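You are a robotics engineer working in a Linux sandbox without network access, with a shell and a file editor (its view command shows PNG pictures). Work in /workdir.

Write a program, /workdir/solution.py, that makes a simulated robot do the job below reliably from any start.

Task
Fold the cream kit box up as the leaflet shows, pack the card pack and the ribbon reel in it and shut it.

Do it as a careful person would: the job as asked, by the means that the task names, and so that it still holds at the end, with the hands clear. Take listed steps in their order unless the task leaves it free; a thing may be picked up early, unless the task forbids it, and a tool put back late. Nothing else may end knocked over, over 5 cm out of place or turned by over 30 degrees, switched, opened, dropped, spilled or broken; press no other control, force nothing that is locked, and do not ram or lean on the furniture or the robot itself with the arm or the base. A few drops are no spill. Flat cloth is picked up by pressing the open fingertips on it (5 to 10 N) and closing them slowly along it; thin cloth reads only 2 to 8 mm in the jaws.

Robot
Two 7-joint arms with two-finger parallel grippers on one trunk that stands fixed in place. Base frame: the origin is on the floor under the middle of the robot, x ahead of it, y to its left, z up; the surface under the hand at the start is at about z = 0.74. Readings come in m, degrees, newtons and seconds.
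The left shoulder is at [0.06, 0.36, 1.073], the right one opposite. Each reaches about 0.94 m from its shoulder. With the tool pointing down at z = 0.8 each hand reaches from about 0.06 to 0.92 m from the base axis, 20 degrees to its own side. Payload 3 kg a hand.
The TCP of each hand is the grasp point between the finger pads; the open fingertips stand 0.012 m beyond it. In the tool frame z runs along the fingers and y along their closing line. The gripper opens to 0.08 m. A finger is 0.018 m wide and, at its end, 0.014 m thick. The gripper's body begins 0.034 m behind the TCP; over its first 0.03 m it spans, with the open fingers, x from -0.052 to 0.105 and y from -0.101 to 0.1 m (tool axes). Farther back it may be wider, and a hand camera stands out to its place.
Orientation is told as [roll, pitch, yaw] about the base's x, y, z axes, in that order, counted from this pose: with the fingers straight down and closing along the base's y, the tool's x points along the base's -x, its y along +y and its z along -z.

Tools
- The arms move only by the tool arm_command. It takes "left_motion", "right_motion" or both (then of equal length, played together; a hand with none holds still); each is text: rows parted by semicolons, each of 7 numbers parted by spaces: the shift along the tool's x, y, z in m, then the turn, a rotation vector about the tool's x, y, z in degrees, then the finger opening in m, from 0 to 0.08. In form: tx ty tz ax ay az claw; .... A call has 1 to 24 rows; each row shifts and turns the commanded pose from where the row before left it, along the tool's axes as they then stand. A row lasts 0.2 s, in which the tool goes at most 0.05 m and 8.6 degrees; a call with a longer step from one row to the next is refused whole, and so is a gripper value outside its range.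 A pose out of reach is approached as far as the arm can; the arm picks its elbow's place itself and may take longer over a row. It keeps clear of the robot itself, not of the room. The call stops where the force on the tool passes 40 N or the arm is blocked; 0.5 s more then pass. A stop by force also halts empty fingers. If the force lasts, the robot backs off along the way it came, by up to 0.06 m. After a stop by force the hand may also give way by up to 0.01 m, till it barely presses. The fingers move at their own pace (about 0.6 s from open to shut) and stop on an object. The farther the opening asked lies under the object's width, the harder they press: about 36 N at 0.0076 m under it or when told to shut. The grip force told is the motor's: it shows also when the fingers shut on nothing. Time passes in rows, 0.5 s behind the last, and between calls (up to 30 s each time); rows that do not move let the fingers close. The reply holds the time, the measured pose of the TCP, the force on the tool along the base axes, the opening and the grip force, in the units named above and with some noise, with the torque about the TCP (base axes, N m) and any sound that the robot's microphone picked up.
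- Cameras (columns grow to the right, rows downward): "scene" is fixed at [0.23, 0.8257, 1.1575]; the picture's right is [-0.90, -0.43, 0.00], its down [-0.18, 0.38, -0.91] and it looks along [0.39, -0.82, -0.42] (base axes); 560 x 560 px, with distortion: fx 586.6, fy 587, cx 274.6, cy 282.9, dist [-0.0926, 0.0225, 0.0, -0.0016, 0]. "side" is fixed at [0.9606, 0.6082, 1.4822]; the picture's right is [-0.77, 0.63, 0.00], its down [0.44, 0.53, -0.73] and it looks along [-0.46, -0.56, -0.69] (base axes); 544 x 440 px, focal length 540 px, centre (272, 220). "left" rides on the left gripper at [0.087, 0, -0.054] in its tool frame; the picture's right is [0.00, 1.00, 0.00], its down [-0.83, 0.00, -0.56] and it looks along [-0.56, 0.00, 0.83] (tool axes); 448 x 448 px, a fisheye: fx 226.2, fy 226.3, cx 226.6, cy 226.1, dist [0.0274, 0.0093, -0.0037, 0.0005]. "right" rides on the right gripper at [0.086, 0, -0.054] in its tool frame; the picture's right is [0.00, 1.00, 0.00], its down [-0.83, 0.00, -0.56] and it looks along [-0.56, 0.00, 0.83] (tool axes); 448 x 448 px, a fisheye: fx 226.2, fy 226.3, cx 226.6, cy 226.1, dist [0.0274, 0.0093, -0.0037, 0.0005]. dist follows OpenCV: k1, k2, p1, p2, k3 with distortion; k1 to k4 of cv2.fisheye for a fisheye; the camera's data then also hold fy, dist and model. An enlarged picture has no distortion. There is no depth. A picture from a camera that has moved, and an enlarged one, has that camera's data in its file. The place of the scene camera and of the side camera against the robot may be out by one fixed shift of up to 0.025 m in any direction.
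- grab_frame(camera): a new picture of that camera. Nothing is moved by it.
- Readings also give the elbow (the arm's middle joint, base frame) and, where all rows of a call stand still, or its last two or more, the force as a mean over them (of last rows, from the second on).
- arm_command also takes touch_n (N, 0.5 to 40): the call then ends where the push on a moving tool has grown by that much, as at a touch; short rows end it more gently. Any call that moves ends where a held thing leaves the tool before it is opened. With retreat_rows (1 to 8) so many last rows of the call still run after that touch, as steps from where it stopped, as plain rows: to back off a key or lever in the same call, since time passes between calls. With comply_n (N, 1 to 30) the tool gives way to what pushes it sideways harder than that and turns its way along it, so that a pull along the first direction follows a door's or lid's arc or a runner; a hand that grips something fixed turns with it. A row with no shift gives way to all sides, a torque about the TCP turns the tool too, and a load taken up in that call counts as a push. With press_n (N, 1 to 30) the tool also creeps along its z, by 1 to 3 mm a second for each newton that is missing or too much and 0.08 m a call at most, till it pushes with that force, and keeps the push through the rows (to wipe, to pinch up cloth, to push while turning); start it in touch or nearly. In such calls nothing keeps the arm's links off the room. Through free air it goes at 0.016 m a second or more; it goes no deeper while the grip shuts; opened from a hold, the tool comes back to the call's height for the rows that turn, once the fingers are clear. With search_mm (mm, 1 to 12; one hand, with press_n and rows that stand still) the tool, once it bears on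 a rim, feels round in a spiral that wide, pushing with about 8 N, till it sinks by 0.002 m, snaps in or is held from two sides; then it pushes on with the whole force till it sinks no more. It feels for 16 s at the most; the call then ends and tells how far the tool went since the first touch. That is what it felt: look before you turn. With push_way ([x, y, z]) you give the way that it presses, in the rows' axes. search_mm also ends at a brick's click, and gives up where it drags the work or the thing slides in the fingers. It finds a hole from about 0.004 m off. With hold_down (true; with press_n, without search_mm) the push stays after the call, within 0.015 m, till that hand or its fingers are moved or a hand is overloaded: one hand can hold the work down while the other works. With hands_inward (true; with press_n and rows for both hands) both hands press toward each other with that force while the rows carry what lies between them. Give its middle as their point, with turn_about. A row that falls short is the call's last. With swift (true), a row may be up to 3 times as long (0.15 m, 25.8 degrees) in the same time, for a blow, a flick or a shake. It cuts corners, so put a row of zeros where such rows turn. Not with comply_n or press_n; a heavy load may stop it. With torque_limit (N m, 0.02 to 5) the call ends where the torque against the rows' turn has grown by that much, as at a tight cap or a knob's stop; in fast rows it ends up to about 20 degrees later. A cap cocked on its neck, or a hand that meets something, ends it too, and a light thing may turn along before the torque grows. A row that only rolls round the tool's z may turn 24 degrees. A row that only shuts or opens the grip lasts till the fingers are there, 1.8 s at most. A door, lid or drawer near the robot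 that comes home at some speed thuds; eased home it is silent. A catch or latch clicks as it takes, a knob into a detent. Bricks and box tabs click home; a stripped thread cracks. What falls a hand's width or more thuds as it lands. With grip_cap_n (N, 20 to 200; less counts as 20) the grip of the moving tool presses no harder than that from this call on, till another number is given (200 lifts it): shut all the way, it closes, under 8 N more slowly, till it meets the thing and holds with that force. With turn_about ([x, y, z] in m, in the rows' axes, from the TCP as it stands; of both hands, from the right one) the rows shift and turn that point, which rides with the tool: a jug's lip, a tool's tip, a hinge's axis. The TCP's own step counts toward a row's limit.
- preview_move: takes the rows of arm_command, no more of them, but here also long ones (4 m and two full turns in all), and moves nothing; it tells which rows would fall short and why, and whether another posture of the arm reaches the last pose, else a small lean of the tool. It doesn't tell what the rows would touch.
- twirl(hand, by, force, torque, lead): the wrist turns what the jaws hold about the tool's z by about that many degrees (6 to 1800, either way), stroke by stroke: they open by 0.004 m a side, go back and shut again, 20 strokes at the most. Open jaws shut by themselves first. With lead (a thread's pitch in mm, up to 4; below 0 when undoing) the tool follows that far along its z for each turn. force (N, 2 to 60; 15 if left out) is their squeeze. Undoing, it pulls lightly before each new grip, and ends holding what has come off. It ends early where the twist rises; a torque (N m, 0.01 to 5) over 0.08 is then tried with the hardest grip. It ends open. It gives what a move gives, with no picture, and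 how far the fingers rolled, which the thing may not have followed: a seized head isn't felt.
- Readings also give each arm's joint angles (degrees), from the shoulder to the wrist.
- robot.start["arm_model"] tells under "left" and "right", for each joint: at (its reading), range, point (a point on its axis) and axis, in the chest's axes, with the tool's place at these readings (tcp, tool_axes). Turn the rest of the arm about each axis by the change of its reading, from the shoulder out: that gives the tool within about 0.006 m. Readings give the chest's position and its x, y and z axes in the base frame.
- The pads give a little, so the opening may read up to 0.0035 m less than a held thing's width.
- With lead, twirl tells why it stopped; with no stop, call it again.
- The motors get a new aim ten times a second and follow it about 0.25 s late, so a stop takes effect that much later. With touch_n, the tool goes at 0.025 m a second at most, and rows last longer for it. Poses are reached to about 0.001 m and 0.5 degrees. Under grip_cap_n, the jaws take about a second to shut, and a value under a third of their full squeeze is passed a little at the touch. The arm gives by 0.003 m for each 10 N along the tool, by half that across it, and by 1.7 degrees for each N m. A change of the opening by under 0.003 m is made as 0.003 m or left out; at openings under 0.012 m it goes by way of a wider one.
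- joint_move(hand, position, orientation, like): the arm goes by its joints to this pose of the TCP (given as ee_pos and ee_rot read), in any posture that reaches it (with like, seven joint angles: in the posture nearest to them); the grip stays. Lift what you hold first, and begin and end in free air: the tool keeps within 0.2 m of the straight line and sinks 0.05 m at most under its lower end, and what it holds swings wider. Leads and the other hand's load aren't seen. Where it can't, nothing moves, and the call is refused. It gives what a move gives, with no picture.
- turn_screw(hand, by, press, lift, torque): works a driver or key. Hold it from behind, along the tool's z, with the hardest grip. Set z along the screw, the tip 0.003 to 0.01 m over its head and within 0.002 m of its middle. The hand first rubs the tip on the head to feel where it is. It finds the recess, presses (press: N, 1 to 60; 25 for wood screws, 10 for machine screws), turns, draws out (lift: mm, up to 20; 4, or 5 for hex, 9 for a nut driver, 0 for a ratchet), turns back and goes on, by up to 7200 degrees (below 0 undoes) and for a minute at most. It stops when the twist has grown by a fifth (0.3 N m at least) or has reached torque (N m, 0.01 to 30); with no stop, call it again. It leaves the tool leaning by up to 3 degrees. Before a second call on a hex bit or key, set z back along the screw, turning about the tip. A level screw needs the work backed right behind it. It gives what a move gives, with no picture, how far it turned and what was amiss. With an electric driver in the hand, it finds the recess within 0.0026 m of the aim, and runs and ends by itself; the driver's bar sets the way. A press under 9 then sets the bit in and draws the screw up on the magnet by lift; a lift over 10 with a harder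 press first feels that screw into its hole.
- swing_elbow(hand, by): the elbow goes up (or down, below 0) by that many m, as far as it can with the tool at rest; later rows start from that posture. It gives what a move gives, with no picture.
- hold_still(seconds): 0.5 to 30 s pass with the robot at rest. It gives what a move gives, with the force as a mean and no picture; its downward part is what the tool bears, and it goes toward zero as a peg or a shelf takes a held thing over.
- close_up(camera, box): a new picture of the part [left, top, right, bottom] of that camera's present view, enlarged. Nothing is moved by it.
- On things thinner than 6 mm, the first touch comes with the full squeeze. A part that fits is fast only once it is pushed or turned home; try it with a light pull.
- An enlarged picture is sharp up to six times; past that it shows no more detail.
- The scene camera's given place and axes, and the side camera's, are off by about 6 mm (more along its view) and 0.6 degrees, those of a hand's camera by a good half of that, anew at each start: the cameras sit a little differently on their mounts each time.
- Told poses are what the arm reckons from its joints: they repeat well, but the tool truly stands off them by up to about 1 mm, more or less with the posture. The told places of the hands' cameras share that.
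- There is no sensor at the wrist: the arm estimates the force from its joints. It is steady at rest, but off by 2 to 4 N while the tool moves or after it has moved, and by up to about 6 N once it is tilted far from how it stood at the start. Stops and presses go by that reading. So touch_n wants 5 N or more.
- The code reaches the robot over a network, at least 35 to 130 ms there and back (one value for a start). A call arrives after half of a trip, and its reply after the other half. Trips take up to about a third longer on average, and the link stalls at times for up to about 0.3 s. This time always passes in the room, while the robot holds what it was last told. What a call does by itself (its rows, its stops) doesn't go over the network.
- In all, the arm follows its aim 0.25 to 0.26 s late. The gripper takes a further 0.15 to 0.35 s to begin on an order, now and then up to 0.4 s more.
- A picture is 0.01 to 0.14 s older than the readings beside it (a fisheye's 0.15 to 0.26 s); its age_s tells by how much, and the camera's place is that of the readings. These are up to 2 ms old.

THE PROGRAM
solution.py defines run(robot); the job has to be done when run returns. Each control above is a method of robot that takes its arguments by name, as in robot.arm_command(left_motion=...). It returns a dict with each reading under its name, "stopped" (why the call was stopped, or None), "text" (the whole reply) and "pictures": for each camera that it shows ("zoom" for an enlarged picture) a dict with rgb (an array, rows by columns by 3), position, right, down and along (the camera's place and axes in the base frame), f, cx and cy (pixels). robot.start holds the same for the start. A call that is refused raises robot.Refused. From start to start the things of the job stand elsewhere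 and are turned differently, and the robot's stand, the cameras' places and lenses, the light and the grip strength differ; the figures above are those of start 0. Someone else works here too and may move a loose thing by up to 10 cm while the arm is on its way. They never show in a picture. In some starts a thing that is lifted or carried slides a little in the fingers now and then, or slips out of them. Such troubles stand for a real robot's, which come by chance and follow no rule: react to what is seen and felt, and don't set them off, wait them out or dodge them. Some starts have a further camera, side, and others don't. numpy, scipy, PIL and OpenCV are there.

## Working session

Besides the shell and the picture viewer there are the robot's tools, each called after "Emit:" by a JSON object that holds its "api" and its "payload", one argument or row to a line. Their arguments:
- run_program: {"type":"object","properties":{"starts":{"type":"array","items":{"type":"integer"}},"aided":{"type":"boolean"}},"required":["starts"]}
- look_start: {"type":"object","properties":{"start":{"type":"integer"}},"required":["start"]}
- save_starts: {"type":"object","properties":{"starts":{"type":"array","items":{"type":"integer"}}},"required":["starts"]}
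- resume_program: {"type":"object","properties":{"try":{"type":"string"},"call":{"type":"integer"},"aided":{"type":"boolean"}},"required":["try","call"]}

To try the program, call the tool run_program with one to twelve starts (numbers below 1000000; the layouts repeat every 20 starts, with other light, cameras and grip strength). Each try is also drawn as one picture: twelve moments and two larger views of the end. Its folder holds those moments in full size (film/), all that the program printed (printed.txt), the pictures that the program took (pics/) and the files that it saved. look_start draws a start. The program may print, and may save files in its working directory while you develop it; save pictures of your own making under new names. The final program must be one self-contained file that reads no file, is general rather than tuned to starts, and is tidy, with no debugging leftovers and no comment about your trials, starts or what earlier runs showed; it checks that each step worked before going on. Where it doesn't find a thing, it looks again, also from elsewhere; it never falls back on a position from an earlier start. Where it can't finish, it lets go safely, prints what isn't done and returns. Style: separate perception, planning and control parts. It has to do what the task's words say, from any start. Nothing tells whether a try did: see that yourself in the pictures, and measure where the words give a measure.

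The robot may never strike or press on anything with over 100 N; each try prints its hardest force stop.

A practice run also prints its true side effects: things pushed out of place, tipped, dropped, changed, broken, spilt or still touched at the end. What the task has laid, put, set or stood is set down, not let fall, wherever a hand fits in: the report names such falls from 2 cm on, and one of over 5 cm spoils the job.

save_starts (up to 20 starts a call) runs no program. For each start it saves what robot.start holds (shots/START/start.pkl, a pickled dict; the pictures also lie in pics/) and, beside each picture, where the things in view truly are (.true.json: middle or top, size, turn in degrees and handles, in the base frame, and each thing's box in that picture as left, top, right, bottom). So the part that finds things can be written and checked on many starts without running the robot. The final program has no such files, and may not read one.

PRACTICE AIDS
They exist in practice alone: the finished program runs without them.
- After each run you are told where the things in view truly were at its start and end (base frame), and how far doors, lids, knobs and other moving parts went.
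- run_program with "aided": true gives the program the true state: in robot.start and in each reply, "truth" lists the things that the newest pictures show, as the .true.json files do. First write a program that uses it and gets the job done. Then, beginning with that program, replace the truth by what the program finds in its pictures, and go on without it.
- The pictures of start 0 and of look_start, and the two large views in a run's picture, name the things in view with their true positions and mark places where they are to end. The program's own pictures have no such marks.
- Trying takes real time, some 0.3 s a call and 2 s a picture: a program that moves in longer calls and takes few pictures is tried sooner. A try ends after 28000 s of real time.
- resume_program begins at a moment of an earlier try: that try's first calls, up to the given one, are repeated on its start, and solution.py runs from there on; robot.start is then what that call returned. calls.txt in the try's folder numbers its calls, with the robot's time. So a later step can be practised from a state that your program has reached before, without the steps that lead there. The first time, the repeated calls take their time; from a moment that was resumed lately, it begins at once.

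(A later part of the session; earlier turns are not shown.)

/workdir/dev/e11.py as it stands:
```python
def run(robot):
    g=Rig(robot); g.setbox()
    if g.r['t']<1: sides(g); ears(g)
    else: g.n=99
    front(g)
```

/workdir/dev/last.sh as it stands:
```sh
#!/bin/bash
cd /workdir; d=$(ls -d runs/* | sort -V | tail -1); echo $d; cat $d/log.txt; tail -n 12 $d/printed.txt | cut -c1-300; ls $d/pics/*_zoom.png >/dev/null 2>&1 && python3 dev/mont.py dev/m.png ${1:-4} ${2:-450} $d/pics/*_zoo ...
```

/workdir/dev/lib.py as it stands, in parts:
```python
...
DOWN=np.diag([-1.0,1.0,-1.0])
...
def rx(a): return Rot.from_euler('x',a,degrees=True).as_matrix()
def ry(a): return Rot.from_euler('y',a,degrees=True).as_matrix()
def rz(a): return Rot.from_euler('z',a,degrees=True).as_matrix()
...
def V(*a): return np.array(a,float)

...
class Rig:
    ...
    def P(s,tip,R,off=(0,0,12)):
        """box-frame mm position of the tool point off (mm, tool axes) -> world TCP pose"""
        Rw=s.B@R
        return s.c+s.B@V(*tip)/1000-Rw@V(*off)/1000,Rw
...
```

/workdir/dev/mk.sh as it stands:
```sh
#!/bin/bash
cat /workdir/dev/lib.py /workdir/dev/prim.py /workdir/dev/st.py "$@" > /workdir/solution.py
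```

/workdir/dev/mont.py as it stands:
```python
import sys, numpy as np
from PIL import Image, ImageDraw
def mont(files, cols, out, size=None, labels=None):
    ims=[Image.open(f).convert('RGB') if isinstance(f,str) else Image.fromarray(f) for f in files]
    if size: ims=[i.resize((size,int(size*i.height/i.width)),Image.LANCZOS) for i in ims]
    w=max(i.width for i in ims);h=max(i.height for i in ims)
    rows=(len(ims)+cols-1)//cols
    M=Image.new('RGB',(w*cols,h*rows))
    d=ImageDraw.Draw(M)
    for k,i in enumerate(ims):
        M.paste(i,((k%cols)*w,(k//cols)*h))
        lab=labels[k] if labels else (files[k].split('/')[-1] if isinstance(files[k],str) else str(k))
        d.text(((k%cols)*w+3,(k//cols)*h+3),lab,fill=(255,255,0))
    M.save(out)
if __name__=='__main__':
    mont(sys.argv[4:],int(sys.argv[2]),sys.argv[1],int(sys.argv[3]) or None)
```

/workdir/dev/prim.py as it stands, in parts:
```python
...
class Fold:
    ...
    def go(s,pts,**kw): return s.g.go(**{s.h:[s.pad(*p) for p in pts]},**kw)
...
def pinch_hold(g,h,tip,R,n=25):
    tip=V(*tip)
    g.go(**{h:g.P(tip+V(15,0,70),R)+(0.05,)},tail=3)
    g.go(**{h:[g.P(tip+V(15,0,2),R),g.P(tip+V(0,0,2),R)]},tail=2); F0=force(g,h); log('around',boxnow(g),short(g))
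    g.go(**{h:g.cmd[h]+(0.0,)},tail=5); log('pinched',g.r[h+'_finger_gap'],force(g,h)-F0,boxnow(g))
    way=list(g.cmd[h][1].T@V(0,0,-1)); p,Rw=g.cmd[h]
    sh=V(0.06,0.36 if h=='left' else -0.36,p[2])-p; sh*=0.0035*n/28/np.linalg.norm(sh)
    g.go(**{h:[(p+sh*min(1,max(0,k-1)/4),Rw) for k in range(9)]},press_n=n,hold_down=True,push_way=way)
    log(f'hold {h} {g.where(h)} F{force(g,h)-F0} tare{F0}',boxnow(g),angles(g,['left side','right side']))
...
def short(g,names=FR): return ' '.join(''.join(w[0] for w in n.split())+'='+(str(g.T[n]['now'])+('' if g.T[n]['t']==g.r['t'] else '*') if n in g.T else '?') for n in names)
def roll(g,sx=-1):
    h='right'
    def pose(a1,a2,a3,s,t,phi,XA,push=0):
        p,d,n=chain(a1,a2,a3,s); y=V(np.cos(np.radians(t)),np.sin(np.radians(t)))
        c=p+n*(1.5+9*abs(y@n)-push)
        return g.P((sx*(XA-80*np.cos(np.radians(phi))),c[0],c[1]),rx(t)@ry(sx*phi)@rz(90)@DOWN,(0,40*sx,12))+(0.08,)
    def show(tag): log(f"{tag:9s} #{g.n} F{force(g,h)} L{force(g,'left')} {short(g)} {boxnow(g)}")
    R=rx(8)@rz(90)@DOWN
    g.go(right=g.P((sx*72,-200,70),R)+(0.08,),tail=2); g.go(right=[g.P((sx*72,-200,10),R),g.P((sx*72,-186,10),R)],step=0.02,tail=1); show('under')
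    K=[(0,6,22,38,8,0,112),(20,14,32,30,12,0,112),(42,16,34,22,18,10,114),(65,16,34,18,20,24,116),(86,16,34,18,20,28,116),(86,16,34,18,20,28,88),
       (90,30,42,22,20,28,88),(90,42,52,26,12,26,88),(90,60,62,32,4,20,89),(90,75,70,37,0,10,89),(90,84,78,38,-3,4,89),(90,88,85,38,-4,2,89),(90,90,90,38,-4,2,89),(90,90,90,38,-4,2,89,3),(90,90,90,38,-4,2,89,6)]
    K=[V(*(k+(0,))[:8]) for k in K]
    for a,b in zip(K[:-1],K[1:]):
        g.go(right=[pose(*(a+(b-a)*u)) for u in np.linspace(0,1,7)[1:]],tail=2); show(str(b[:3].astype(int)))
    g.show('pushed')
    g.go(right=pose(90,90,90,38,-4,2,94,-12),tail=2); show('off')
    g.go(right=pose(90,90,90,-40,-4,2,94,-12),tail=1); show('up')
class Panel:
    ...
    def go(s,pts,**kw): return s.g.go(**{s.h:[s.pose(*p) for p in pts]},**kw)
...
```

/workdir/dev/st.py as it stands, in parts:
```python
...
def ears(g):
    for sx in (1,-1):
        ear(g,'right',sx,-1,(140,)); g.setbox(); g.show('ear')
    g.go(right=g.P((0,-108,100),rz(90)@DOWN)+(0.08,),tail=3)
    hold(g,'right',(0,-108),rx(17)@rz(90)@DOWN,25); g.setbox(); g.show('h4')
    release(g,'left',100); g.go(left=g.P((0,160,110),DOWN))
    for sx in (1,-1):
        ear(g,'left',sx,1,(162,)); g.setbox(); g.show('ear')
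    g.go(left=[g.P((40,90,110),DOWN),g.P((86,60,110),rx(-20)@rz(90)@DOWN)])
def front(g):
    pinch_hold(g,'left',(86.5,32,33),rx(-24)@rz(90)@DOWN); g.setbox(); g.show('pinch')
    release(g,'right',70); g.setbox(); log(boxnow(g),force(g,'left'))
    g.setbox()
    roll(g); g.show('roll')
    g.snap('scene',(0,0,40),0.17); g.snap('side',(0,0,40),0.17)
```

```bash
cd /workdir; grep "^ear " runs/028_start16/log.txt | tail -1; python3 - <<'E'
s=open('/workdir/dev/prim.py').read()
s=s.replace("tip=V(*tip)\n    g.go(**{h:g.P(tip+V(15,0,70),R)","tip=V(*tip); sx=np.sign(tip[0])\n    g.go(**{h:g.P(tip+V(15*sx,0,70),R)").replace("g.P(tip+V(15,0,2),R)","g.P(tip+V(15*sx,0,2),R)")
s=s.replace("def roll(g,sx=-1):","def roll(g,sx=-1,yaw=90):")
s=s.replace("rx(t)@ry(sx*phi)@rz(90)@DOWN,(0,40*sx,12))","rx(t)@ry(sx*phi)@rz(yaw)@DOWN,(0,40*sx*(1 if yaw==90 else -1),12))")
s=s.replace("    R=rx(8)@rz(90)@DOWN\n","    R=rx(20)@rz(yaw)@DOWN\n    if yaw==270: g.go(right=g.P((sx*72,-190,90),rz(180)@DOWN))\n")
s=s.replace("g.P((sx*72,-200,10),R),g.P((sx*72,-186,10),R)]","g.P((sx*72,-200,12),R),g.P((sx*72,-186,12),R)]")
s=s.replace("K=[(0,6,22,38,8,0,112),(20,14,32,30,12,0,112),(42,16,34,22,18,10,114),","K=[(0,8,28,32,20,0,112),(5,14,42,17,28,0,112),(24,16,34,16,28,4,112),(44,16,34,17,24,14,114),")
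open('/workdir/dev/prim.py','w').write(s)
s=open('/workdir/dev/st.py').read()
s=s.replace("    g.go(left=[g.P((40,90,110),DOWN),g.P((86,60,110),rx(-20)@rz(90)@DOWN)])\n","")
s=s.replace("def front(g):\n","def front(g,sx=1,yaw=270):\n    g.go(left=[g.P((-40*sx,90,110),DOWN),g.P((-86*sx,60,110),rx(-20)@rz(90)@DOWN)])\n")
s=s.replace("(86.5,32,33),rx(-24)","(-86.5*sx,32,35),rx(-28)").replace("roll(g)","roll(g,sx,yaw)")
open('/workdir/dev/st.py','w').write(s)
E
sed -i 's/g.n=99/g.n=85/' dev/e11.py; dev/mk.sh dev/e11.py; Q=1 python3 dev/dry.py 16 | tail -3
```

```text
ear        #85 t=184 L [-77.4  98.5  88. ] e[ 0.2 -0.5  0.1] F[-1.   2.5 -1. ] box[0 0 2] y4 t0
pinch        t=183 hands(55, 'cam', 'block') arms(98, 'bar', 'l7') lim(27, 'l', 4) err0 [  6.  29.  34. 136.  78.   6.  52.] [-19.  45.  39. 127. -35.  17. -50.]
pushed       t=224 hands(25, 'bar', 'cam') arms(54, 'w6', 'w6') lim(0, 'r', 2) err40 [  6.  29.  34. 136.  78.   6.  52.] [ -29.   95.   82.  100.  -96.   88. -202.]
roll         t=226 hands(30, 'bar', 'cam') arms(51, 'w6', 'w6') lim(4, 'r', 2) err0 [  6.  29.  34. 136.  78.   6.  52.] [ -26.   91.   89.   99.  -91.   93. -201.]
```

```bash
cd /workdir; sed -i 's/def front(g,sx=1,yaw=270)/def front(g,sx=1,yaw=90)/' dev/st.py; sed -i 's/    R=rx(20)@rz(yaw)@DOWN/    R=rx(14)@rz(yaw)@DOWN/; s/K=\[(0,8,28,32,20,0,112),(5,14,42,17,28,0,112),(24,16,34,16,28,4,112),(44,16,34,17,24,14,114),/K=[(0,8,28,32,14,0,112),(5,14,46,17,20,0,112),(24,16,34,16,24,4,112),(44,16,34,17,24,14,114),/' dev/prim.py; dev/mk.sh dev/e11.py; Q=1 python3 dev/dry.py 16 | tail -2
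```

```text
pushed       t=219 hands(27, 'bar', 'block') arms(28, 'w6', 'w6') lim(34, 'r', 2) err0 [  6.  29.  34. 136.  78.   6.  52.] [ -1.  49.  35. 103. -42.  45. -36.]
roll         t=221 hands(26, 'bar', 'block') arms(22, 'w6', 'w6') lim(48, 'r', 2) err0 [  6.  29.  34. 136.  78.   6.  52.] [ -2.  43.  40. 103. -37.  53. -38.]
```

Emit:
{"api": "resume_program", "payload": {
  "try": "028_start16",
  "call": 85,
  "aided": true
}}

```text
start 16: the program ran to its end; ended at 237 s after 27 calls; force stops 0; side effects: kitbox left side is still touched; picture: runs/029_start16/film.png
truly, at the start (base frame, m): cream kit box middle [0.537, 0.017, 0.741], turned 4.0 degrees; card pack middle [0.539, -0.259, 0.756], turned -85.0 degrees; cream kit box inside top [0.536, 0.019, 0.743], turned 4.0 degrees; ribbon reel middle [0.669, -0.255, 0.756], turned -88.0 degrees; cream kit box right back ear middle [0.643, 0.117, 0.741], turned to 0.0 degrees (shut 90.0, open 0.0); cream kit box right lid wing middle [0.625, 0.208, 0.741], turned to 0.0 degrees (shut 90.0, open 0.0); cream kit box right side middle [0.649, 0.025, 0.741], turned to -0.0 degrees (shut 90.0, open 0.0); cream kit box back wall middle [0.53, 0.11, 0.741], turned to -0.0 degrees (shut 90.0, open 0.0); cream kit box lid middle [0.524, 0.198, 0.741], turned to -0.0 degrees (shut 90.0, open 0.0); leaflet middle [0.888, -0.013, 0.873], turned -93.0 degrees; cream kit box right front ear middle [0.656, -0.067, 0.741], turned to -0.0 degrees (shut 90.0, open 0.0); cream kit box lid flap middle [0.519, 0.281, 0.741], turned to 0.0 degrees (shut 90.0, open 0.0); goods board middle [0.609, -0.257, 0.744], turned -88.0 degrees; cream kit box left back ear middle [0.417, 0.102, 0.741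], turned to 0.0 degrees (shut 90.0, open 0.0); cream kit box front wall middle [0.543, -0.076, 0.741], turned to -0.0 degrees (shut 90.0, open 0.0); cream kit box left lid wing middle [0.423, 0.194, 0.741], turned to 0.0 degrees (shut 90.0, open 0.0)
truly, at the end (base frame, m): cream kit box middle [0.536, 0.021, 0.741], turned 4.0 degrees; card pack middle [0.539, -0.259, 0.756], turned -85.0 degrees; cream kit box inside top [0.536, 0.023, 0.743], turned 4.0 degrees; ribbon reel middle [0.669, -0.255, 0.756], turned -88.0 degrees; cream kit box left side middle [0.45, 0.015, 0.768], turned to 89.9 degrees (shut 90.0, open 0.0); cream kit box left back ear middle [0.474, 0.084, 0.768], turned to 82.5 degrees (shut 90.0, open 0.0); cream kit box right front ear middle [0.608, -0.046, 0.775], turned to 71.3 degrees (shut 90.0, open 0.0); cream kit box right side middle [0.63, 0.028, 0.767], turned to 73.6 degrees (shut 90.0, open 0.0); cream kit box back wall middle [0.529, 0.114, 0.742], turned to 0.4 degrees (shut 90.0, open 0.0); cream kit box left front ear middle [0.483, -0.055, 0.768], turned to 71.9 degrees (shut 90.0, open 0.0); cream kit box right back ear middle [0.597, 0.092, 0.775], turned to 83.5 degrees (shut 90.0, open 0.0); cream kit box front wall middle [0.543, -0.072, 0.742], turned to 0.1 degrees (shut 90.0, open 0.0); cream kit box wall top middle [0.545, -0.101, 0.742], turned to 5.1 degrees (shut 90.0, open 0.0); cream kit box inner wall middle [0.546, -0.125, 0.759], turned to 34.5 degrees (shut 90.0, open 0.0); cream kit box left lid wing middle [0.422, 0.198, 0.742], turned to 1.2 degrees (shut 90.0, open 0.0); cream kit box lid middle [0.523, 0.202, 0.742], turned to -0.3 degrees (shut 90.0, open 0.0)
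truly, parts that move: cream kit box right back ear turns from 90 (shut) to 0 (open) degrees: 0 at the start, -6.1 to 158.8 on the way, 83.5 at the end; cream kit box right lid wing turns from 90 (shut) to 0 (open) degrees: 0 at the start, 0 to 0.3 on the way, 0.3 at the end; cream kit box right side turns from 90 (shut) to 0 (open) degrees: -0 at the start, -0 to 140.2 on the way, 73.6 at the end; cream kit box back wall turns from 90 (shut) to 0 (open) degrees: -0 at the start, -0.2 to 0.4 on the way, 0.4 at the end; cream kit box lid turns from 90 (shut) to 0 (open) degrees: -0 at the start, -0.3 to 0.1 on the way, -0.3 at the end; cream kit box right front ear turns from 90 (shut) to 0 (open) degrees: -0 at the start, -6.1 to 137.7 on the way, 71.3 at the end; cream kit box lid flap turns from 90 (shut) to 0 (open) degrees: 0 at the start, 0 to 0.1 on the way, 0.1 at the end; cream kit box left back ear turns from 90 (shut) to 0 (open) degrees: 0 at the start, -8.7 to 156.9 on the way, 82.5 at the end
```

```bash
cd /workdir; dev/last.sh 2 450 > /tmp/o; sed -n '/^pinch /,$p' /tmp/o
```

```text
pinch      #90 t=196 L [-86.9  32.1  37.7] e[0. 0. 0.] F[-1.  -0.8 23.3] box[0 0 1] y4 t0
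box[0 0] y4 t0 [-1.2 -1.3 26.9]
under     #93 F[0.7 0.3 0.5] L[-1.1 -1.5 26.1] fw=-0.1 wt=4.9 iw=26.2 ls=89.6 rs=63.4* lfe=71.7 rfe=71.5 box[0 0] y4 t0
[ 5 14 46] #94 F[ 0.8 -1.9 -0.8] L[-3.8  3.7 26.8] fw=5.0 wt=13.2 iw=47.6 ls=90.2 rs=63.4 lfe=71.7 rfe=71.4 box[0 3] y5 t0
[24 16 34] #95 F[-1.5 -3.  -2.1] L[-5.2  3.4 25.7] fw=9.4 wt=16.6 iw=53.3 ls=89.4 rs=63.4 lfe=72.1 rfe=71.4 box[1 4] y5 t0
[44 16 34] #96 F[-1.  -1.5 -0.5] L[-3.8  2.6 26.4] fw=-0.1 wt=5.0 iw=36.4 ls=90.1 rs=63.4 lfe=72.0 rfe=71.4 box[1 4] y5 t0
[65 16 34] #97 F[-0.6 -1.7  0.3] L[-3.3  2.4 25.5] fw=-0.1 wt=5.0 iw=34.7 ls=90.1 rs=63.4 lfe=72.0 rfe=71.4 box[1 4] y5 t0
[86 16 34] #98 F[-1.5 -1.4 -0.4] L[-3.4  2.5 25.4] fw=-0.1 wt=5.0 iw=34.7 ls=90.1 rs=63.4 lfe=72.0 rfe=71.4 box[1 4] y5 t0
[86 16 34] #99 F[ 2.3 -2.2  0. ] L[-3.3  2.7 25.2] fw=-0.0 wt=5.0 iw=34.7 ls=90.2 rs=92.0 lfe=72.0 rfe=71.4 box[1 3] y5 t0
[90 30 42] #100 F[ 2.2 -3.4  0.2] L[-2.8  1.8 24.9] fw=-0.0 wt=5.0 iw=34.7 ls=90.0 rs=92.0 lfe=72.0 rfe=71.4 box[1 3] y5 t0
[90 42 52] #101 F[ 2.5 -2.9  2.3] L[-2.9  2.  25.3] fw=-0.0 wt=5.0 iw=34.7 ls=90.0 rs=91.9 lfe=72.0 rfe=71.4 box[1 3] y5 t0
[90 60 62] #102 F[-0.2 -1.3 -0.3] L[-3.1  2.3 25.4] fw=-0.0 wt=5.0 iw=34.7 ls=90.0 rs=91.5 lfe=72.0 rfe=71.4 box[1 3] y5 t0
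[90 75 70] #103 F[ 0.9 -2.2  0.3] L[-2.7  0.2 25.6] fw=-0.0 wt=5.0 iw=34.7 ls=90.0 rs=89.6 lfe=72.0 rfe=71.4 box[0 2] y5 t0
[90 84 78] #104 F[-0.  -0.4 -0.9] L[-2.7  1.1 25.9] fw=-0.0 wt=5.0 iw=34.7 ls=89.9 rs=86.0 lfe=71.9 rfe=71.4 box[0 1] y4 t0
[90 88 85] #105 F[2.4 0.  0.6] L[-2.7  1.2 26.1] fw=-0.0 wt=5.0 iw=34.7 ls=89.9 rs=86.6 lfe=71.9 rfe=71.3 box[0 1] y4 t0
[90 90 90] #106 F[-0.1 -0.8  0.8] L[-2.2  0.7 25.1] fw=-0.0 wt=5.0 iw=34.7 ls=89.9 rs=86.8 lfe=71.9 rfe=71.3 box[0 1] y4 t0
[90 90 90] #107 F[ 0.3 -0.4  0.3] L[-2.7  1.2 25.8] fw=-0.0 wt=5.0 iw=34.7 ls=89.9 rs=87.5 lfe=71.9 rfe=71.3 box[0 1] y4 t0
[90 90 90] #108 F[ 0.9  0.1 -0.1] L[-2.6  1.2 25.8] fw=-0.0 wt=5.0 iw=34.6 ls=89.9 rs=86.8 lfe=71.9 rfe=71.3 box[0 1] y4 t0
pushed     #108 t=234 R [ 48.7 -55.1  15.6] e[-0.3 -0.   0.5] F[ 0.9  0.1 -0.1] box[0 1 2] y4 t0
off       #109 F[-1.7 -2.8  0. ] L[-2.3  1.9 25.9] fw=-0.0 wt=5.0 iw=34.6 ls=89.9 rs=78.6 lfe=71.9 rfe=71.3 box[0 1] y4 t0
up        #110 F[-2.5 -2.6  0. ] L[-2.6  1.2 25.4] fw=0.1 wt=5.1 iw=34.5 ls=89.9 rs=73.6 lfe=71.9 rfe=71.3 box[0 1] y4 t0
roll       #110 t=237 R [ 53.3 -37.6  93.5] e[-0.6 -0.5  0.4] F[-2.5 -2.6  0. ] box[0 1 1] y4 t0
```

```bash
cd /workdir; ls; ls dev; cat dev/lib.py; cat dev/prim.py
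```

```text
dev
pics
runs
shots
solution.py
start0
clear.py
dry.py
e1.py
e10.py
e11.py
e2.py
e3.py
e4.py
e5.py
e6.py
e7.py
e8.py
e9.py
last.sh
lib.py
m.png
m2.png
m_left.png
m_right.png
m_scene.png
mk.sh
model.py
mont.py
prim.py
st.py
truth.py
util.py
import numpy as np, json, pickle
import cv2
from scipy.spatial.transform import Rotation as Rot
from PIL import Image
np.set_printoptions(precision=1, suppress=True, linewidth=200)
DOWN=np.diag([-1.0,1.0,-1.0])
def log(*a):
    with open('log.txt','a') as f: print(*a,file=f)
def rx(a): return Rot.from_euler('x',a,degrees=True).as_matrix()
def ry(a): return Rot.from_euler('y',a,degrees=True).as_matrix()
def rz(a): return Rot.from_euler('z',a,degrees=True).as_matrix()
def rpy(r): return Rot.from_euler('xyz',r,degrees=True).as_matrix()@DOWN
def V(*a): return np.array(a,float)

def project(pic,P):
    d=np.asarray(P,float)-np.asarray(pic['position'])
    x,y,z=d@np.asarray(pic['right']),d@np.asarray(pic['down']),d@np.asarray(pic['along'])
    k=pic.get('dist'); m=pic.get('model')
    if m=='fisheye':
        r=np.hypot(x,y)+1e-12; th=np.arctan2(r,z); t2=th*th
        s=th*(1+t2*(k[0]+t2*(k[1]+t2*(k[2]+t2*k[3]))))/r
        u,v=x*s,y*s
    else:
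        u,v=x/z,y/z
        if k is not None:
            r2=u*u+v*v; g=1+r2*(k[0]+r2*(k[1]+r2*k[4]))
            u,v=u*g+2*k[2]*u*v+k[3]*(r2+2*u*u),v*g+k[2]*(r2+2*v*v)+2*k[3]*u*v
    return np.stack([pic['f']*u+pic['cx'],pic.get('fy',pic['f'])*v+pic['cy']],-1)

CAMS={'scene': {'position': [0.2848, 0.6844, 1.2127], 'right': [-0.9326, -0.361, 0.0], 'down': [-0.1733, 0.4478, -0.8772], 'along': [0.3167, -0.818, -0.4801], 'f': 549.1, 'cx': 274.6, 'cy': 282.9, 'fy': 549.5, 'dist': [-0.0926, 0.0225, 0.0, -0.0016, 0], 'model': 'radial'}, 'side': {'position': [0.7597, -0.496, 1.494], 'right': [0.9059, 0.4235, 0.0], 'down': [0.3399, -0.7271, -0.5964], 'along': [-0.2526, 0.5403, -0.8027], 'f': 508.5, 'cx': 272.0, 'cy': 220.0}}
class Rig:
    def __init__(s,robot):
        s.robot=robot; s.r=robot.start; s.cmd={}; s.gap={}
        for h in ('left','right'):
            s.sync(h); s.gap[h]=min(0.08,round(s.r[h+'_finger_gap'],3))
            if s.gap[h]<0.002: s.gap[h]=0
        s.c=np.zeros(3); s.B=np.eye(3); s.T={}; s.n=0
        s.note(s.r)
    def note(s,r):
        for t in r.get('truth',[]): s.T[t['name'].replace('cream kit box ','')]=dict(t,t=r.get('t'))
    def meas(s,h): return V(*s.r[h+'_ee_pos']),rpy(s.r[h+'_ee_rot'])
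    def sync(s,h): s.cmd[h]=s.meas(h)
    def setbox(s):
        T=s.T; c=V(*T['cream kit box']['centre'])
        yaw=T['cream kit box']['yaw']
        if 'lid' in T and 'back wall' in T and abs(T['back wall']['now'])<30:
            d=V(*T['lid']['pivot'])-c; 
            if 'lid flap' in T and abs(T['lid']['now'])<30: d=V(*T['lid flap']['pivot'])-c
            yaw=np.degrees(np.arctan2(d[1],d[0]))-90
        s.c=V(c[0],c[1],0.74); s.B=rz(yaw); s.yaw=yaw
    def P(s,tip,R,off=(0,0,12)):
        """box-frame mm position of the tool point off (mm, tool axes) -> world TCP pose"""
        Rw=s.B@R
        return s.c+s.B@V(*tip)/1000-Rw@V(*off)/1000,Rw
    def where(s,h,off=(0,0,12)):
        p,R=s.meas(h); return s.B.T@(p+R@V(*off)/1000-s.c)*1000
    def go(s,left=None,right=None,step=0.04,turn=8.0,tail=0,**kw):
        """paths: lists of (pos,R[,gap]); equal length if both"""
        paths={h:([p] if isinstance(p,tuple) else p) for h,p in (('left',left),('right',right)) if p is not None}
        n=len(next(iter(paths.values()))); s.last=list(paths)
        cur={h:s.cmd[h] for h in paths}; rows={h:[] for h in paths}; poses={h:[] for h in paths}
        gap=dict(s.gap)
        for i in range(n):
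            k=1
            for h,p in paths.items():
                k=max(k,int(np.ceil(np.linalg.norm(p[i][0]-cur[h][0])/step-1e-6)),int(np.ceil(np.degrees(Rot.from_matrix(cur[h][1].T@p[i][1]).magnitude())/turn-1e-6)))
            for h,p in paths.items():
                p0,R0=cur[h]; w=Rot.from_matrix(R0.T@p[i][1]).as_rotvec(); a,A=p0,R0
                g0=gap[h]
                if len(p[i])>2: gap[h]=p[i][2]
                for j in range(1,k+1):
                    b=p0+(p[i][0]-p0)*j/k; Bm=R0@Rot.from_rotvec(w*j/k).as_matrix()
                    rows[h].append(list(A.T@(b-a))+list(np.degrees(w/k))+[gap[h]]); poses[h].append((b,Bm)); a,A=b,Bm
                cur[h]=(a,A)
        for h in paths:
            for _ in range(tail): rows[h].append([0]*6+[gap[h]]); poses[h].append(cur[h])
        m=len(next(iter(rows.values())))
        for i in range(0,m,24):
            a={h+'_motion':';'.join(' '.join(f'{v:.6f}' for v in r) for r in rows[h][i:i+24]) for h in paths}
            s.r=s.robot.arm_command(**a,**kw); s.note(s.r); s.n+=1
            for h in paths: s.cmd[h]=poses[h][min(m,i+24)-1]; s.gap[h]=rows[h][min(m,i+24)-1][6]
            extra=[l for l in s.r['text'].split('\n') if not l.startswith(('t:','left_','right_','chest','left joints','right joints','stops so far'))]
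            if extra and not s.r['stopped']: log('   !',' / '.join(extra)[-130:])
            if s.r['stopped'] and 'touch_n' not in kw and 'left the tool' not in s.r['stopped'] or 'out of reach' in s.r['text']:
                log('ABORT',s.r['stopped'],s.r['left_joint angles'],s.r['right_joint angles']); s.show('abort',hands=['left','right']); s.snap('scene',(0,0,100),0.25); s.snap('side',(0,0,100),0.25); raise SystemExit
            if s.r['stopped'] or 'press_n' in kw or 'out of reach' in s.r['text']:
                for h in paths: s.sync(h)
                if s.r['stopped']: log('   stopped',s.r['stopped'][:70]); return False
        return True
    def rest(s,h):
        s.go(**{h:s.cmd[h]},tail=1); s.sync(h)
    def hold(s,h,tip,R,n=15,gap=0.0):
        s.go(**{h:g_(s,tip,R,10)+(gap,)},tail=1); s.sync(h)
        s.go(**{h:g_(s,tip,R,1.5)},step=0.005)
        s.go(**{h:[s.cmd[h]]*6},press_n=n,hold_down=True,push_way=list(s.cmd[h][1].T@V(0,0,-1)))
    def show(s,tag,parts=(),hands=None):
        o=f"{tag:10s} #{s.n} t={s.r['t']:.0f}"
        for h in hands or s.last:
            p,R=s.meas(h)
            o+=f" {h[0].upper()} {s.where(h)} e{s.B.T@(p-s.cmd[h][0])*1000} F{s.B.T@V(*s.r[h+'_ft_force'])}"
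        b=s.T.get('cream kit box')
        if b: o+=" box%s y%d t%d"%(np.round(s.B.T@(V(*b['centre'])-s.c)*1000).astype(int),b['yaw'],b['tilt'])
        for n in parts:
            if n in s.T: o+=f" | {n}={s.T[n]['now']}"+('' if s.T[n]['t']==s.r['t'] else '(old)')
        log(o)
    def snap(s,cam='scene',centre=(0,0,20),half=0.12):
        pic=CAMS[cam]
        c=s.c+s.B@V(*centre)/1000
        u=project(pic,c); w=pic['f']*half/np.linalg.norm(c-np.asarray(pic['position']))
        r=s.robot.close_up(camera=cam,box=[int(u[0]-w),int(u[1]-w),int(u[0]+w),int(u[1]+w)]); s.n+=1
        return r

def g_(s,tip,R,dz): return s.P(V(*tip)+V(0,0,dz),R)
UP=V(0,0,1)
def rot(axis,a): return Rot.from_rotvec(np.asarray(axis,float)*np.radians(a)).as_matrix()
def force(g,h): return g.B.T@V(*g.r[h+'_ft_force'])
def angles(g,names): return ' '.join(f"{n}={g.T[n]['now']}"+('' if g.T[n]['t']==g.r['t'] else '*') for n in names if n in g.T)
def boxnow(g):
    b=g.T['cream kit box']; return "box%s y%d t%d"%(np.round(g.B.T@(V(*b['centre'])-g.c)*1000).astype(int)[:2],b['yaw'],b['tilt'])
def hold(g,h,tip,R,n=28,gap=0.08):
    low=9*abs(R[2,0])+(gap*500+14)*abs(R[2,1]); tip=V(tip[0],tip[1],(tip[2] if len(tip)>2 else 3)+low)
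    g.go(**{h:[g.P(tip+V(0,0,15),R)+(gap,)]})
    g.go(**{h:g.P(tip+V(0,0,2),R)},step=0.007,tail=2); F0=force(g,h)
    way=list(g.cmd[h][1].T@V(0,0,-1)); p,Rw=g.cmd[h]
    sh=V(0.06,0.36 if h=='left' else -0.36,p[2])-p; sh*=0.0035*n/28/np.linalg.norm(sh)
    g.go(**{h:[(p+sh*min(1,max(0,k-1)/4),Rw) for k in range(9)]},press_n=n,hold_down=True,push_way=way)
    log(f'hold {h} {g.where(h)} F{force(g,h)-F0} tare{F0}',boxnow(g))
def release(g,h,dz=70):
    g.sync(h); p,R=g.cmd[h]; g.go(**{h:[(p+V(0,0,0.012),R),(p+V(0,0,dz/1000),R)]},tail=1); g.sync(h)
class Fold:
    def __init__(s,g,h,name,hinge,out,yaw,r,tilt=3.2,watch=(),lean=0):
        s.g,s.h,s.name,s.r=g,h,name,r; s.o=V(*hinge,0); s.out=V(*out,0); s.watch=[name,*watch]
        R0=rot(s.out,lean)@rz(yaw)@DOWN; s.off=(0,40*np.sign(R0[:,1]@s.out),12); s.R=rot(np.cross(UP,s.out),tilt)@R0
    def pad(s,u,z): return s.g.P(s.o+s.out*u+UP*z,s.R,s.off)+(0.08,)
    def go(s,pts,**kw): return s.g.go(**{s.h:[s.pad(*p) for p in pts]},**kw)
    def state(s):
        w=s.g.where(s.h,s.off)-s.o; F=force(s.g,s.h); return V(w@s.out,w[2]),V(F@s.out,F[2])
    def show(s,tag):
        w,F=s.state(); M=(F[0]*(w[1]-1.5)-F[1]*w[0])/1000
        log(f"{tag:7s} #{s.g.n} uz={w} F{F} M={M:.2f} {angles(s.g,s.watch)} {boxnow(s.g)}")
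    def arc(s,th,r):
        t=np.radians(th); return V(r*np.cos(t)+1.5*np.sin(t),1.5+r*np.sin(t)-1.5*np.cos(t))
    def lift(s,N=9,stops=(10,22,40),above=70,th0=0):
        r=s.r; log('--- lift',s.name)
        s.go([(r+7,above),(r+7,15)] if above else [(r+7,15)],tail=1)
        c=V(r+3,0.0); s.go([c],step=0.01,tail=2); s.show('down'); w0,F0=s.state()
        for i in range(10 if hasattr(s.g.robot,"twirl") else 1):
            w,F=s.state()
            if F[0]-F0[0]>N: break
            c=c+V(-2 if i else -3.5,-1.0*(F[0]-F0[0]>1.5 or i==1)*(F[1]<4))
            s.go([c],tail=2)
        s.show('in'); w,F=s.state(); o=w-s.arc(th0,r); d=c-w; t0=th0
        for t1 in stops:
            s.go([o+s.arc(t,r)+d for t in np.linspace(t0,t1,6)[1:]],tail=2); s.show(f'up {t1}'); t0=t1
            w,F=s.state(); t=np.radians(t1); rad=V(np.cos(t),np.sin(t))
            d=d+V(1,0.5)*np.clip((F@rad-N*(1-(t1/70 if th0 else 0)))*0.4,-2,2)
        s.go([(r+5,w[1])],step=0.01,tail=1); s.show('rel')
    def sweep(s,tops=(165,),above=None,rr=None):
        r=s.r; rr=rr or r-11; log('--- sweep',s.name)
        if above: s.go([(r+7,above)])
        s.go([(r+7,15),(r+5,4)],step=0.02,tail=1)
        s.go([s.arc(t,r)-V(0,max(0,9-(t-10)*0.1)) for t in range(14,61,4)],step=0.01,tail=2); s.show('60')
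        s.go([(r*0.28,rr),(1.5,rr)],step=0.01,tail=2); s.show('90')
        for t1 in tops:
            s.go([s.arc(t,rr) for t in np.linspace(90,t1,8)],step=0.01,tail=2); s.show(f'o{t1}')
            s.go([s.arc(t,rr) for t in np.linspace(t1,90,6)]+[(r-10,rr)],step=0.02,tail=2); s.show('rel')
        s.go([(r-10,90)])


def ear(g,h,sx,sy,tops=(165,),lean=8,w=15,rho=40,tilt=4):
    name=('left ' if sx<0 else 'right ')+('front' if sy<0 else 'back')+' ear'; side=('left' if sx<0 else 'right')+' side'
    L=ry(sx*lean)
    def B(al,ww=w,back=0):
        t=np.radians(al); rad=V(-sx*np.sin(t),sy*np.cos(t),0); nrm=V(-sx*np.cos(t),-sy*np.sin(t),0)
        yaw=np.degrees(np.arctan2(nrm[1],nrm[0]))
        R=L@rot(np.cross(nrm,UP),tilt)@rz(yaw)@DOWN
        return g.P(V(sx*86.5,sy*63.3,1.5)+L@(rad*rho-nrm*(1.5+back)+UP*ww),R,(-9,0,12))+(0.0,)
    def show(tag): log(f"{tag:7s} #{g.n} F{force(g,h)} {angles(g,[name,side])} {boxnow(g)}")
    log('--- ear',name)
    g.go(**{h:g.P((0,110*sy,100),rz(-90*sy)@DOWN)+(0.0,)})
    g.go(**{h:[B(0,75,12),B(0,w+3,12)]},step=0.02); show('0')
    g.go(**{h:[B(a) for a in np.linspace(0,90,13)]})
    a0=90
    for t in tops:
        g.go(**{h:[B(a) for a in np.linspace(a0,t,8)]},tail=2); show(f'{t}')
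        g.go(**{h:[B(a) for a in np.linspace(t,45,8)]},tail=2); show('rel'); a0=45
    g.go(**{h:B(45,85)})

def pinch_hold(g,h,tip,R,n=25):
    tip=V(*tip); sx=np.sign(tip[0])
    g.go(**{h:g.P(tip+V(15*sx,0,70),R)+(0.05,)},tail=3)
    g.go(**{h:[g.P(tip+V(15*sx,0,2),R),g.P(tip+V(0,0,2),R)]},tail=2); F0=force(g,h); log('around',boxnow(g),short(g))
    g.go(**{h:g.cmd[h]+(0.0,)},tail=5); log('pinched',g.r[h+'_finger_gap'],force(g,h)-F0,boxnow(g))
    way=list(g.cmd[h][1].T@V(0,0,-1)); p,Rw=g.cmd[h]
    sh=V(0.06,0.36 if h=='left' else -0.36,p[2])-p; sh*=0.0035*n/28/np.linalg.norm(sh)
    g.go(**{h:[(p+sh*min(1,max(0,k-1)/4),Rw) for k in range(9)]},press_n=n,hold_down=True,push_way=way)
    log(f'hold {h} {g.where(h)} F{force(g,h)-F0} tare{F0}',boxnow(g),angles(g,['left side','right side']))
def chain(a1,a2,a3,s):
    """point of the inner wall's mid plane, its direction and its outer normal, in (Y,z)"""
    d=lambda a:V(-np.cos(np.radians(a)),np.sin(np.radians(a)))
    t=a1+a2+a3
    return V(-66.5,1.5)+53*d(a1)+7*d(a1+a2)+s*d(t),d(t),d(t-90)
FR=['front wall','wall top','inner wall','left side','right side','left front ear','right front ear']
def short(g,names=FR): return ' '.join(''.join(w[0] for w in n.split())+'='+(str(g.T[n]['now'])+('' if g.T[n]['t']==g.r['t'] else '*') if n in g.T else '?') for n in names)
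def roll(g,sx=-1,yaw=90):
    h='right'
    def pose(a1,a2,a3,s,t,phi,XA,push=0):
        p,d,n=chain(a1,a2,a3,s); y=V(np.cos(np.radians(t)),np.sin(np.radians(t)))
        c=p+n*(1.5+9*abs(y@n)-push)
        return g.P((sx*(XA-80*np.cos(np.radians(phi))),c[0],c[1]),rx(t)@ry(sx*phi)@rz(yaw)@DOWN,(0,40*sx*(1 if yaw==90 else -1),12))+(0.08,)
    def show(tag): log(f"{tag:9s} #{g.n} F{force(g,h)} L{force(g,'left')} {short(g)} {boxnow(g)}")
    R=rx(14)@rz(yaw)@DOWN
    if yaw==270: g.go(right=g.P((sx*72,-190,90),rz(180)@DOWN))
    g.go(right=g.P((sx*72,-200,70),R)+(0.08,),tail=2); g.go(right=[g.P((sx*72,-200,12),R),g.P((sx*72,-186,12),R)],step=0.02,tail=1); show('under')
    K=[(0,8,28,32,14,0,112),(5,14,46,17,20,0,112),(24,16,34,16,24,4,112),(44,16,34,17,24,14,114),(65,16,34,18,20,24,116),(86,16,34,18,20,28,116),(86,16,34,18,20,28,88),
       (90,30,42,22,20,28,88),(90,42,52,26,12,26,88),(90,60,62,32,4,20,89),(90,75,70,37,0,10,89),(90,84,78,38,-3,4,89),(90,88,85,38,-4,2,89),(90,90,90,38,-4,2,89),(90,90,90,38,-4,2,89,3),(90,90,90,38,-4,2,89,6)]
    K=[V(*(k+(0,))[:8]) for k in K]
    for a,b in zip(K[:-1],K[1:]):
        g.go(right=[pose(*(a+(b-a)*u)) for u in np.linspace(0,1,7)[1:]],tail=2); show(str(b[:3].astype(int)))
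    g.show('pushed')
    g.go(right=pose(90,90,90,38,-4,2,94,-12),tail=2); show('off')
    g.go(right=pose(90,90,90,-40,-4,2,94,-12),tail=1); show('up')
class Panel:
    """closed fingers, outer face toward the hinge"""
    def __init__(s,g,h,name,hinge,out,yaw,r,watch=(),lean=0):
        s.g,s.h,s.r=g,h,r; s.o=V(*hinge,0); s.out=V(*out,0); s.watch=[name,*watch]; s.name=name
        R0=rot(s.out,lean)@rz(yaw)@DOWN; s.off=(0,-14*np.sign(R0[:,1]@s.out),12); s.R0=R0; s.tilt=-2
    def pose(s,u,z,t=None): return s.g.P(s.o+s.out*u+UP*z,rot(np.cross(UP,s.out),s.tilt if t is None else t)@s.R0,s.off)+(0.0,)
    def go(s,pts,**kw): return s.g.go(**{s.h:[s.pose(*p) for p in pts]},**kw)
    def state(s):
        w=s.g.where(s.h,s.off)-s.o; F=force(s.g,s.h); return V(w@s.out,w[2]),V(F@s.out,F[2])
    def show(s,tag):
        w,F=s.state(); log(f"{tag:6s} #{s.g.n} uz={w} F{F} {short(s.g,s.watch)} {boxnow(s.g)}")
    def arc(s,th,r):
        t=np.radians(th); return V(r*np.cos(t)+1.5*np.sin(t),1.5+r*np.sin(t)-1.5*np.cos(t))
    def bite(s,N=14,stops=(8,17,30,50),above=70):
        r=s.r; log('--- bite',s.name)
        s.go([(r+7,above)],tail=2); s.go([(r+7,10)],tail=2); w0,F0=s.state()
        c=V(r-4,-1.0); s.go([(r+6,-0.5),c],step=0.004,tail=2)
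        for i in range(3):
            w,F=s.state(); miss=N-(F-F0)[0]
            if miss<2 or not hasattr(s.g.robot,'twirl'): break
            c=c-V(min(miss*0.36,4),0); s.go([c],tail=2)
        s.show('in'); w,F=s.state(); o=V(w[0]-r,0); d=c-o-s.arc(0,r); pre=-d[0]; t0=0; dz=d[1]
        for t1 in stops:
            s.go([o+s.arc(t,r)-pre*V(np.cos(np.radians(t)),0.8*np.sin(np.radians(t)))+V(0,dz) for t in np.linspace(t0,t1,5)[1:]],tail=2); s.show(f'up{t1}'); t0=t1
            w,F=s.state(); t=np.radians(t1); pre+=np.clip((N*(1-max(0,t1-20)/90)-(F-F0)@V(np.cos(t),np.sin(t)))*0.3,-2.5,2.5)
        s.go([(r+7,w[1]+4)],step=0.01,tail=1); s.show('rel')
    def sweep(s,top=155,above=None,rr=None):
        r=s.r; rr=rr or r-11; log('--- sweep',s.name); s.tilt=0
        if above: s.go([(r+7,above)],tail=2)
        s.go([(r+7,15),(r+5,4)],step=0.02)
        s.go([s.arc(t,r)-V(0,max(0,9-(t-10)*0.1)) for t in range(14,61,4)]+[(r*0.28,rr),(1.5,rr)],step=0.01,tail=2); s.show('90')
        s.go([s.arc(t,rr) for t in np.linspace(90,top,8)],step=0.01,tail=2); s.show(f'o{top}')
        s.go([s.arc(t,rr) for t in np.linspace(top,90,6)]+[(r-10,rr)],step=0.02,tail=2); s.show('rel')
        s.go([(r-10,90)])
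```

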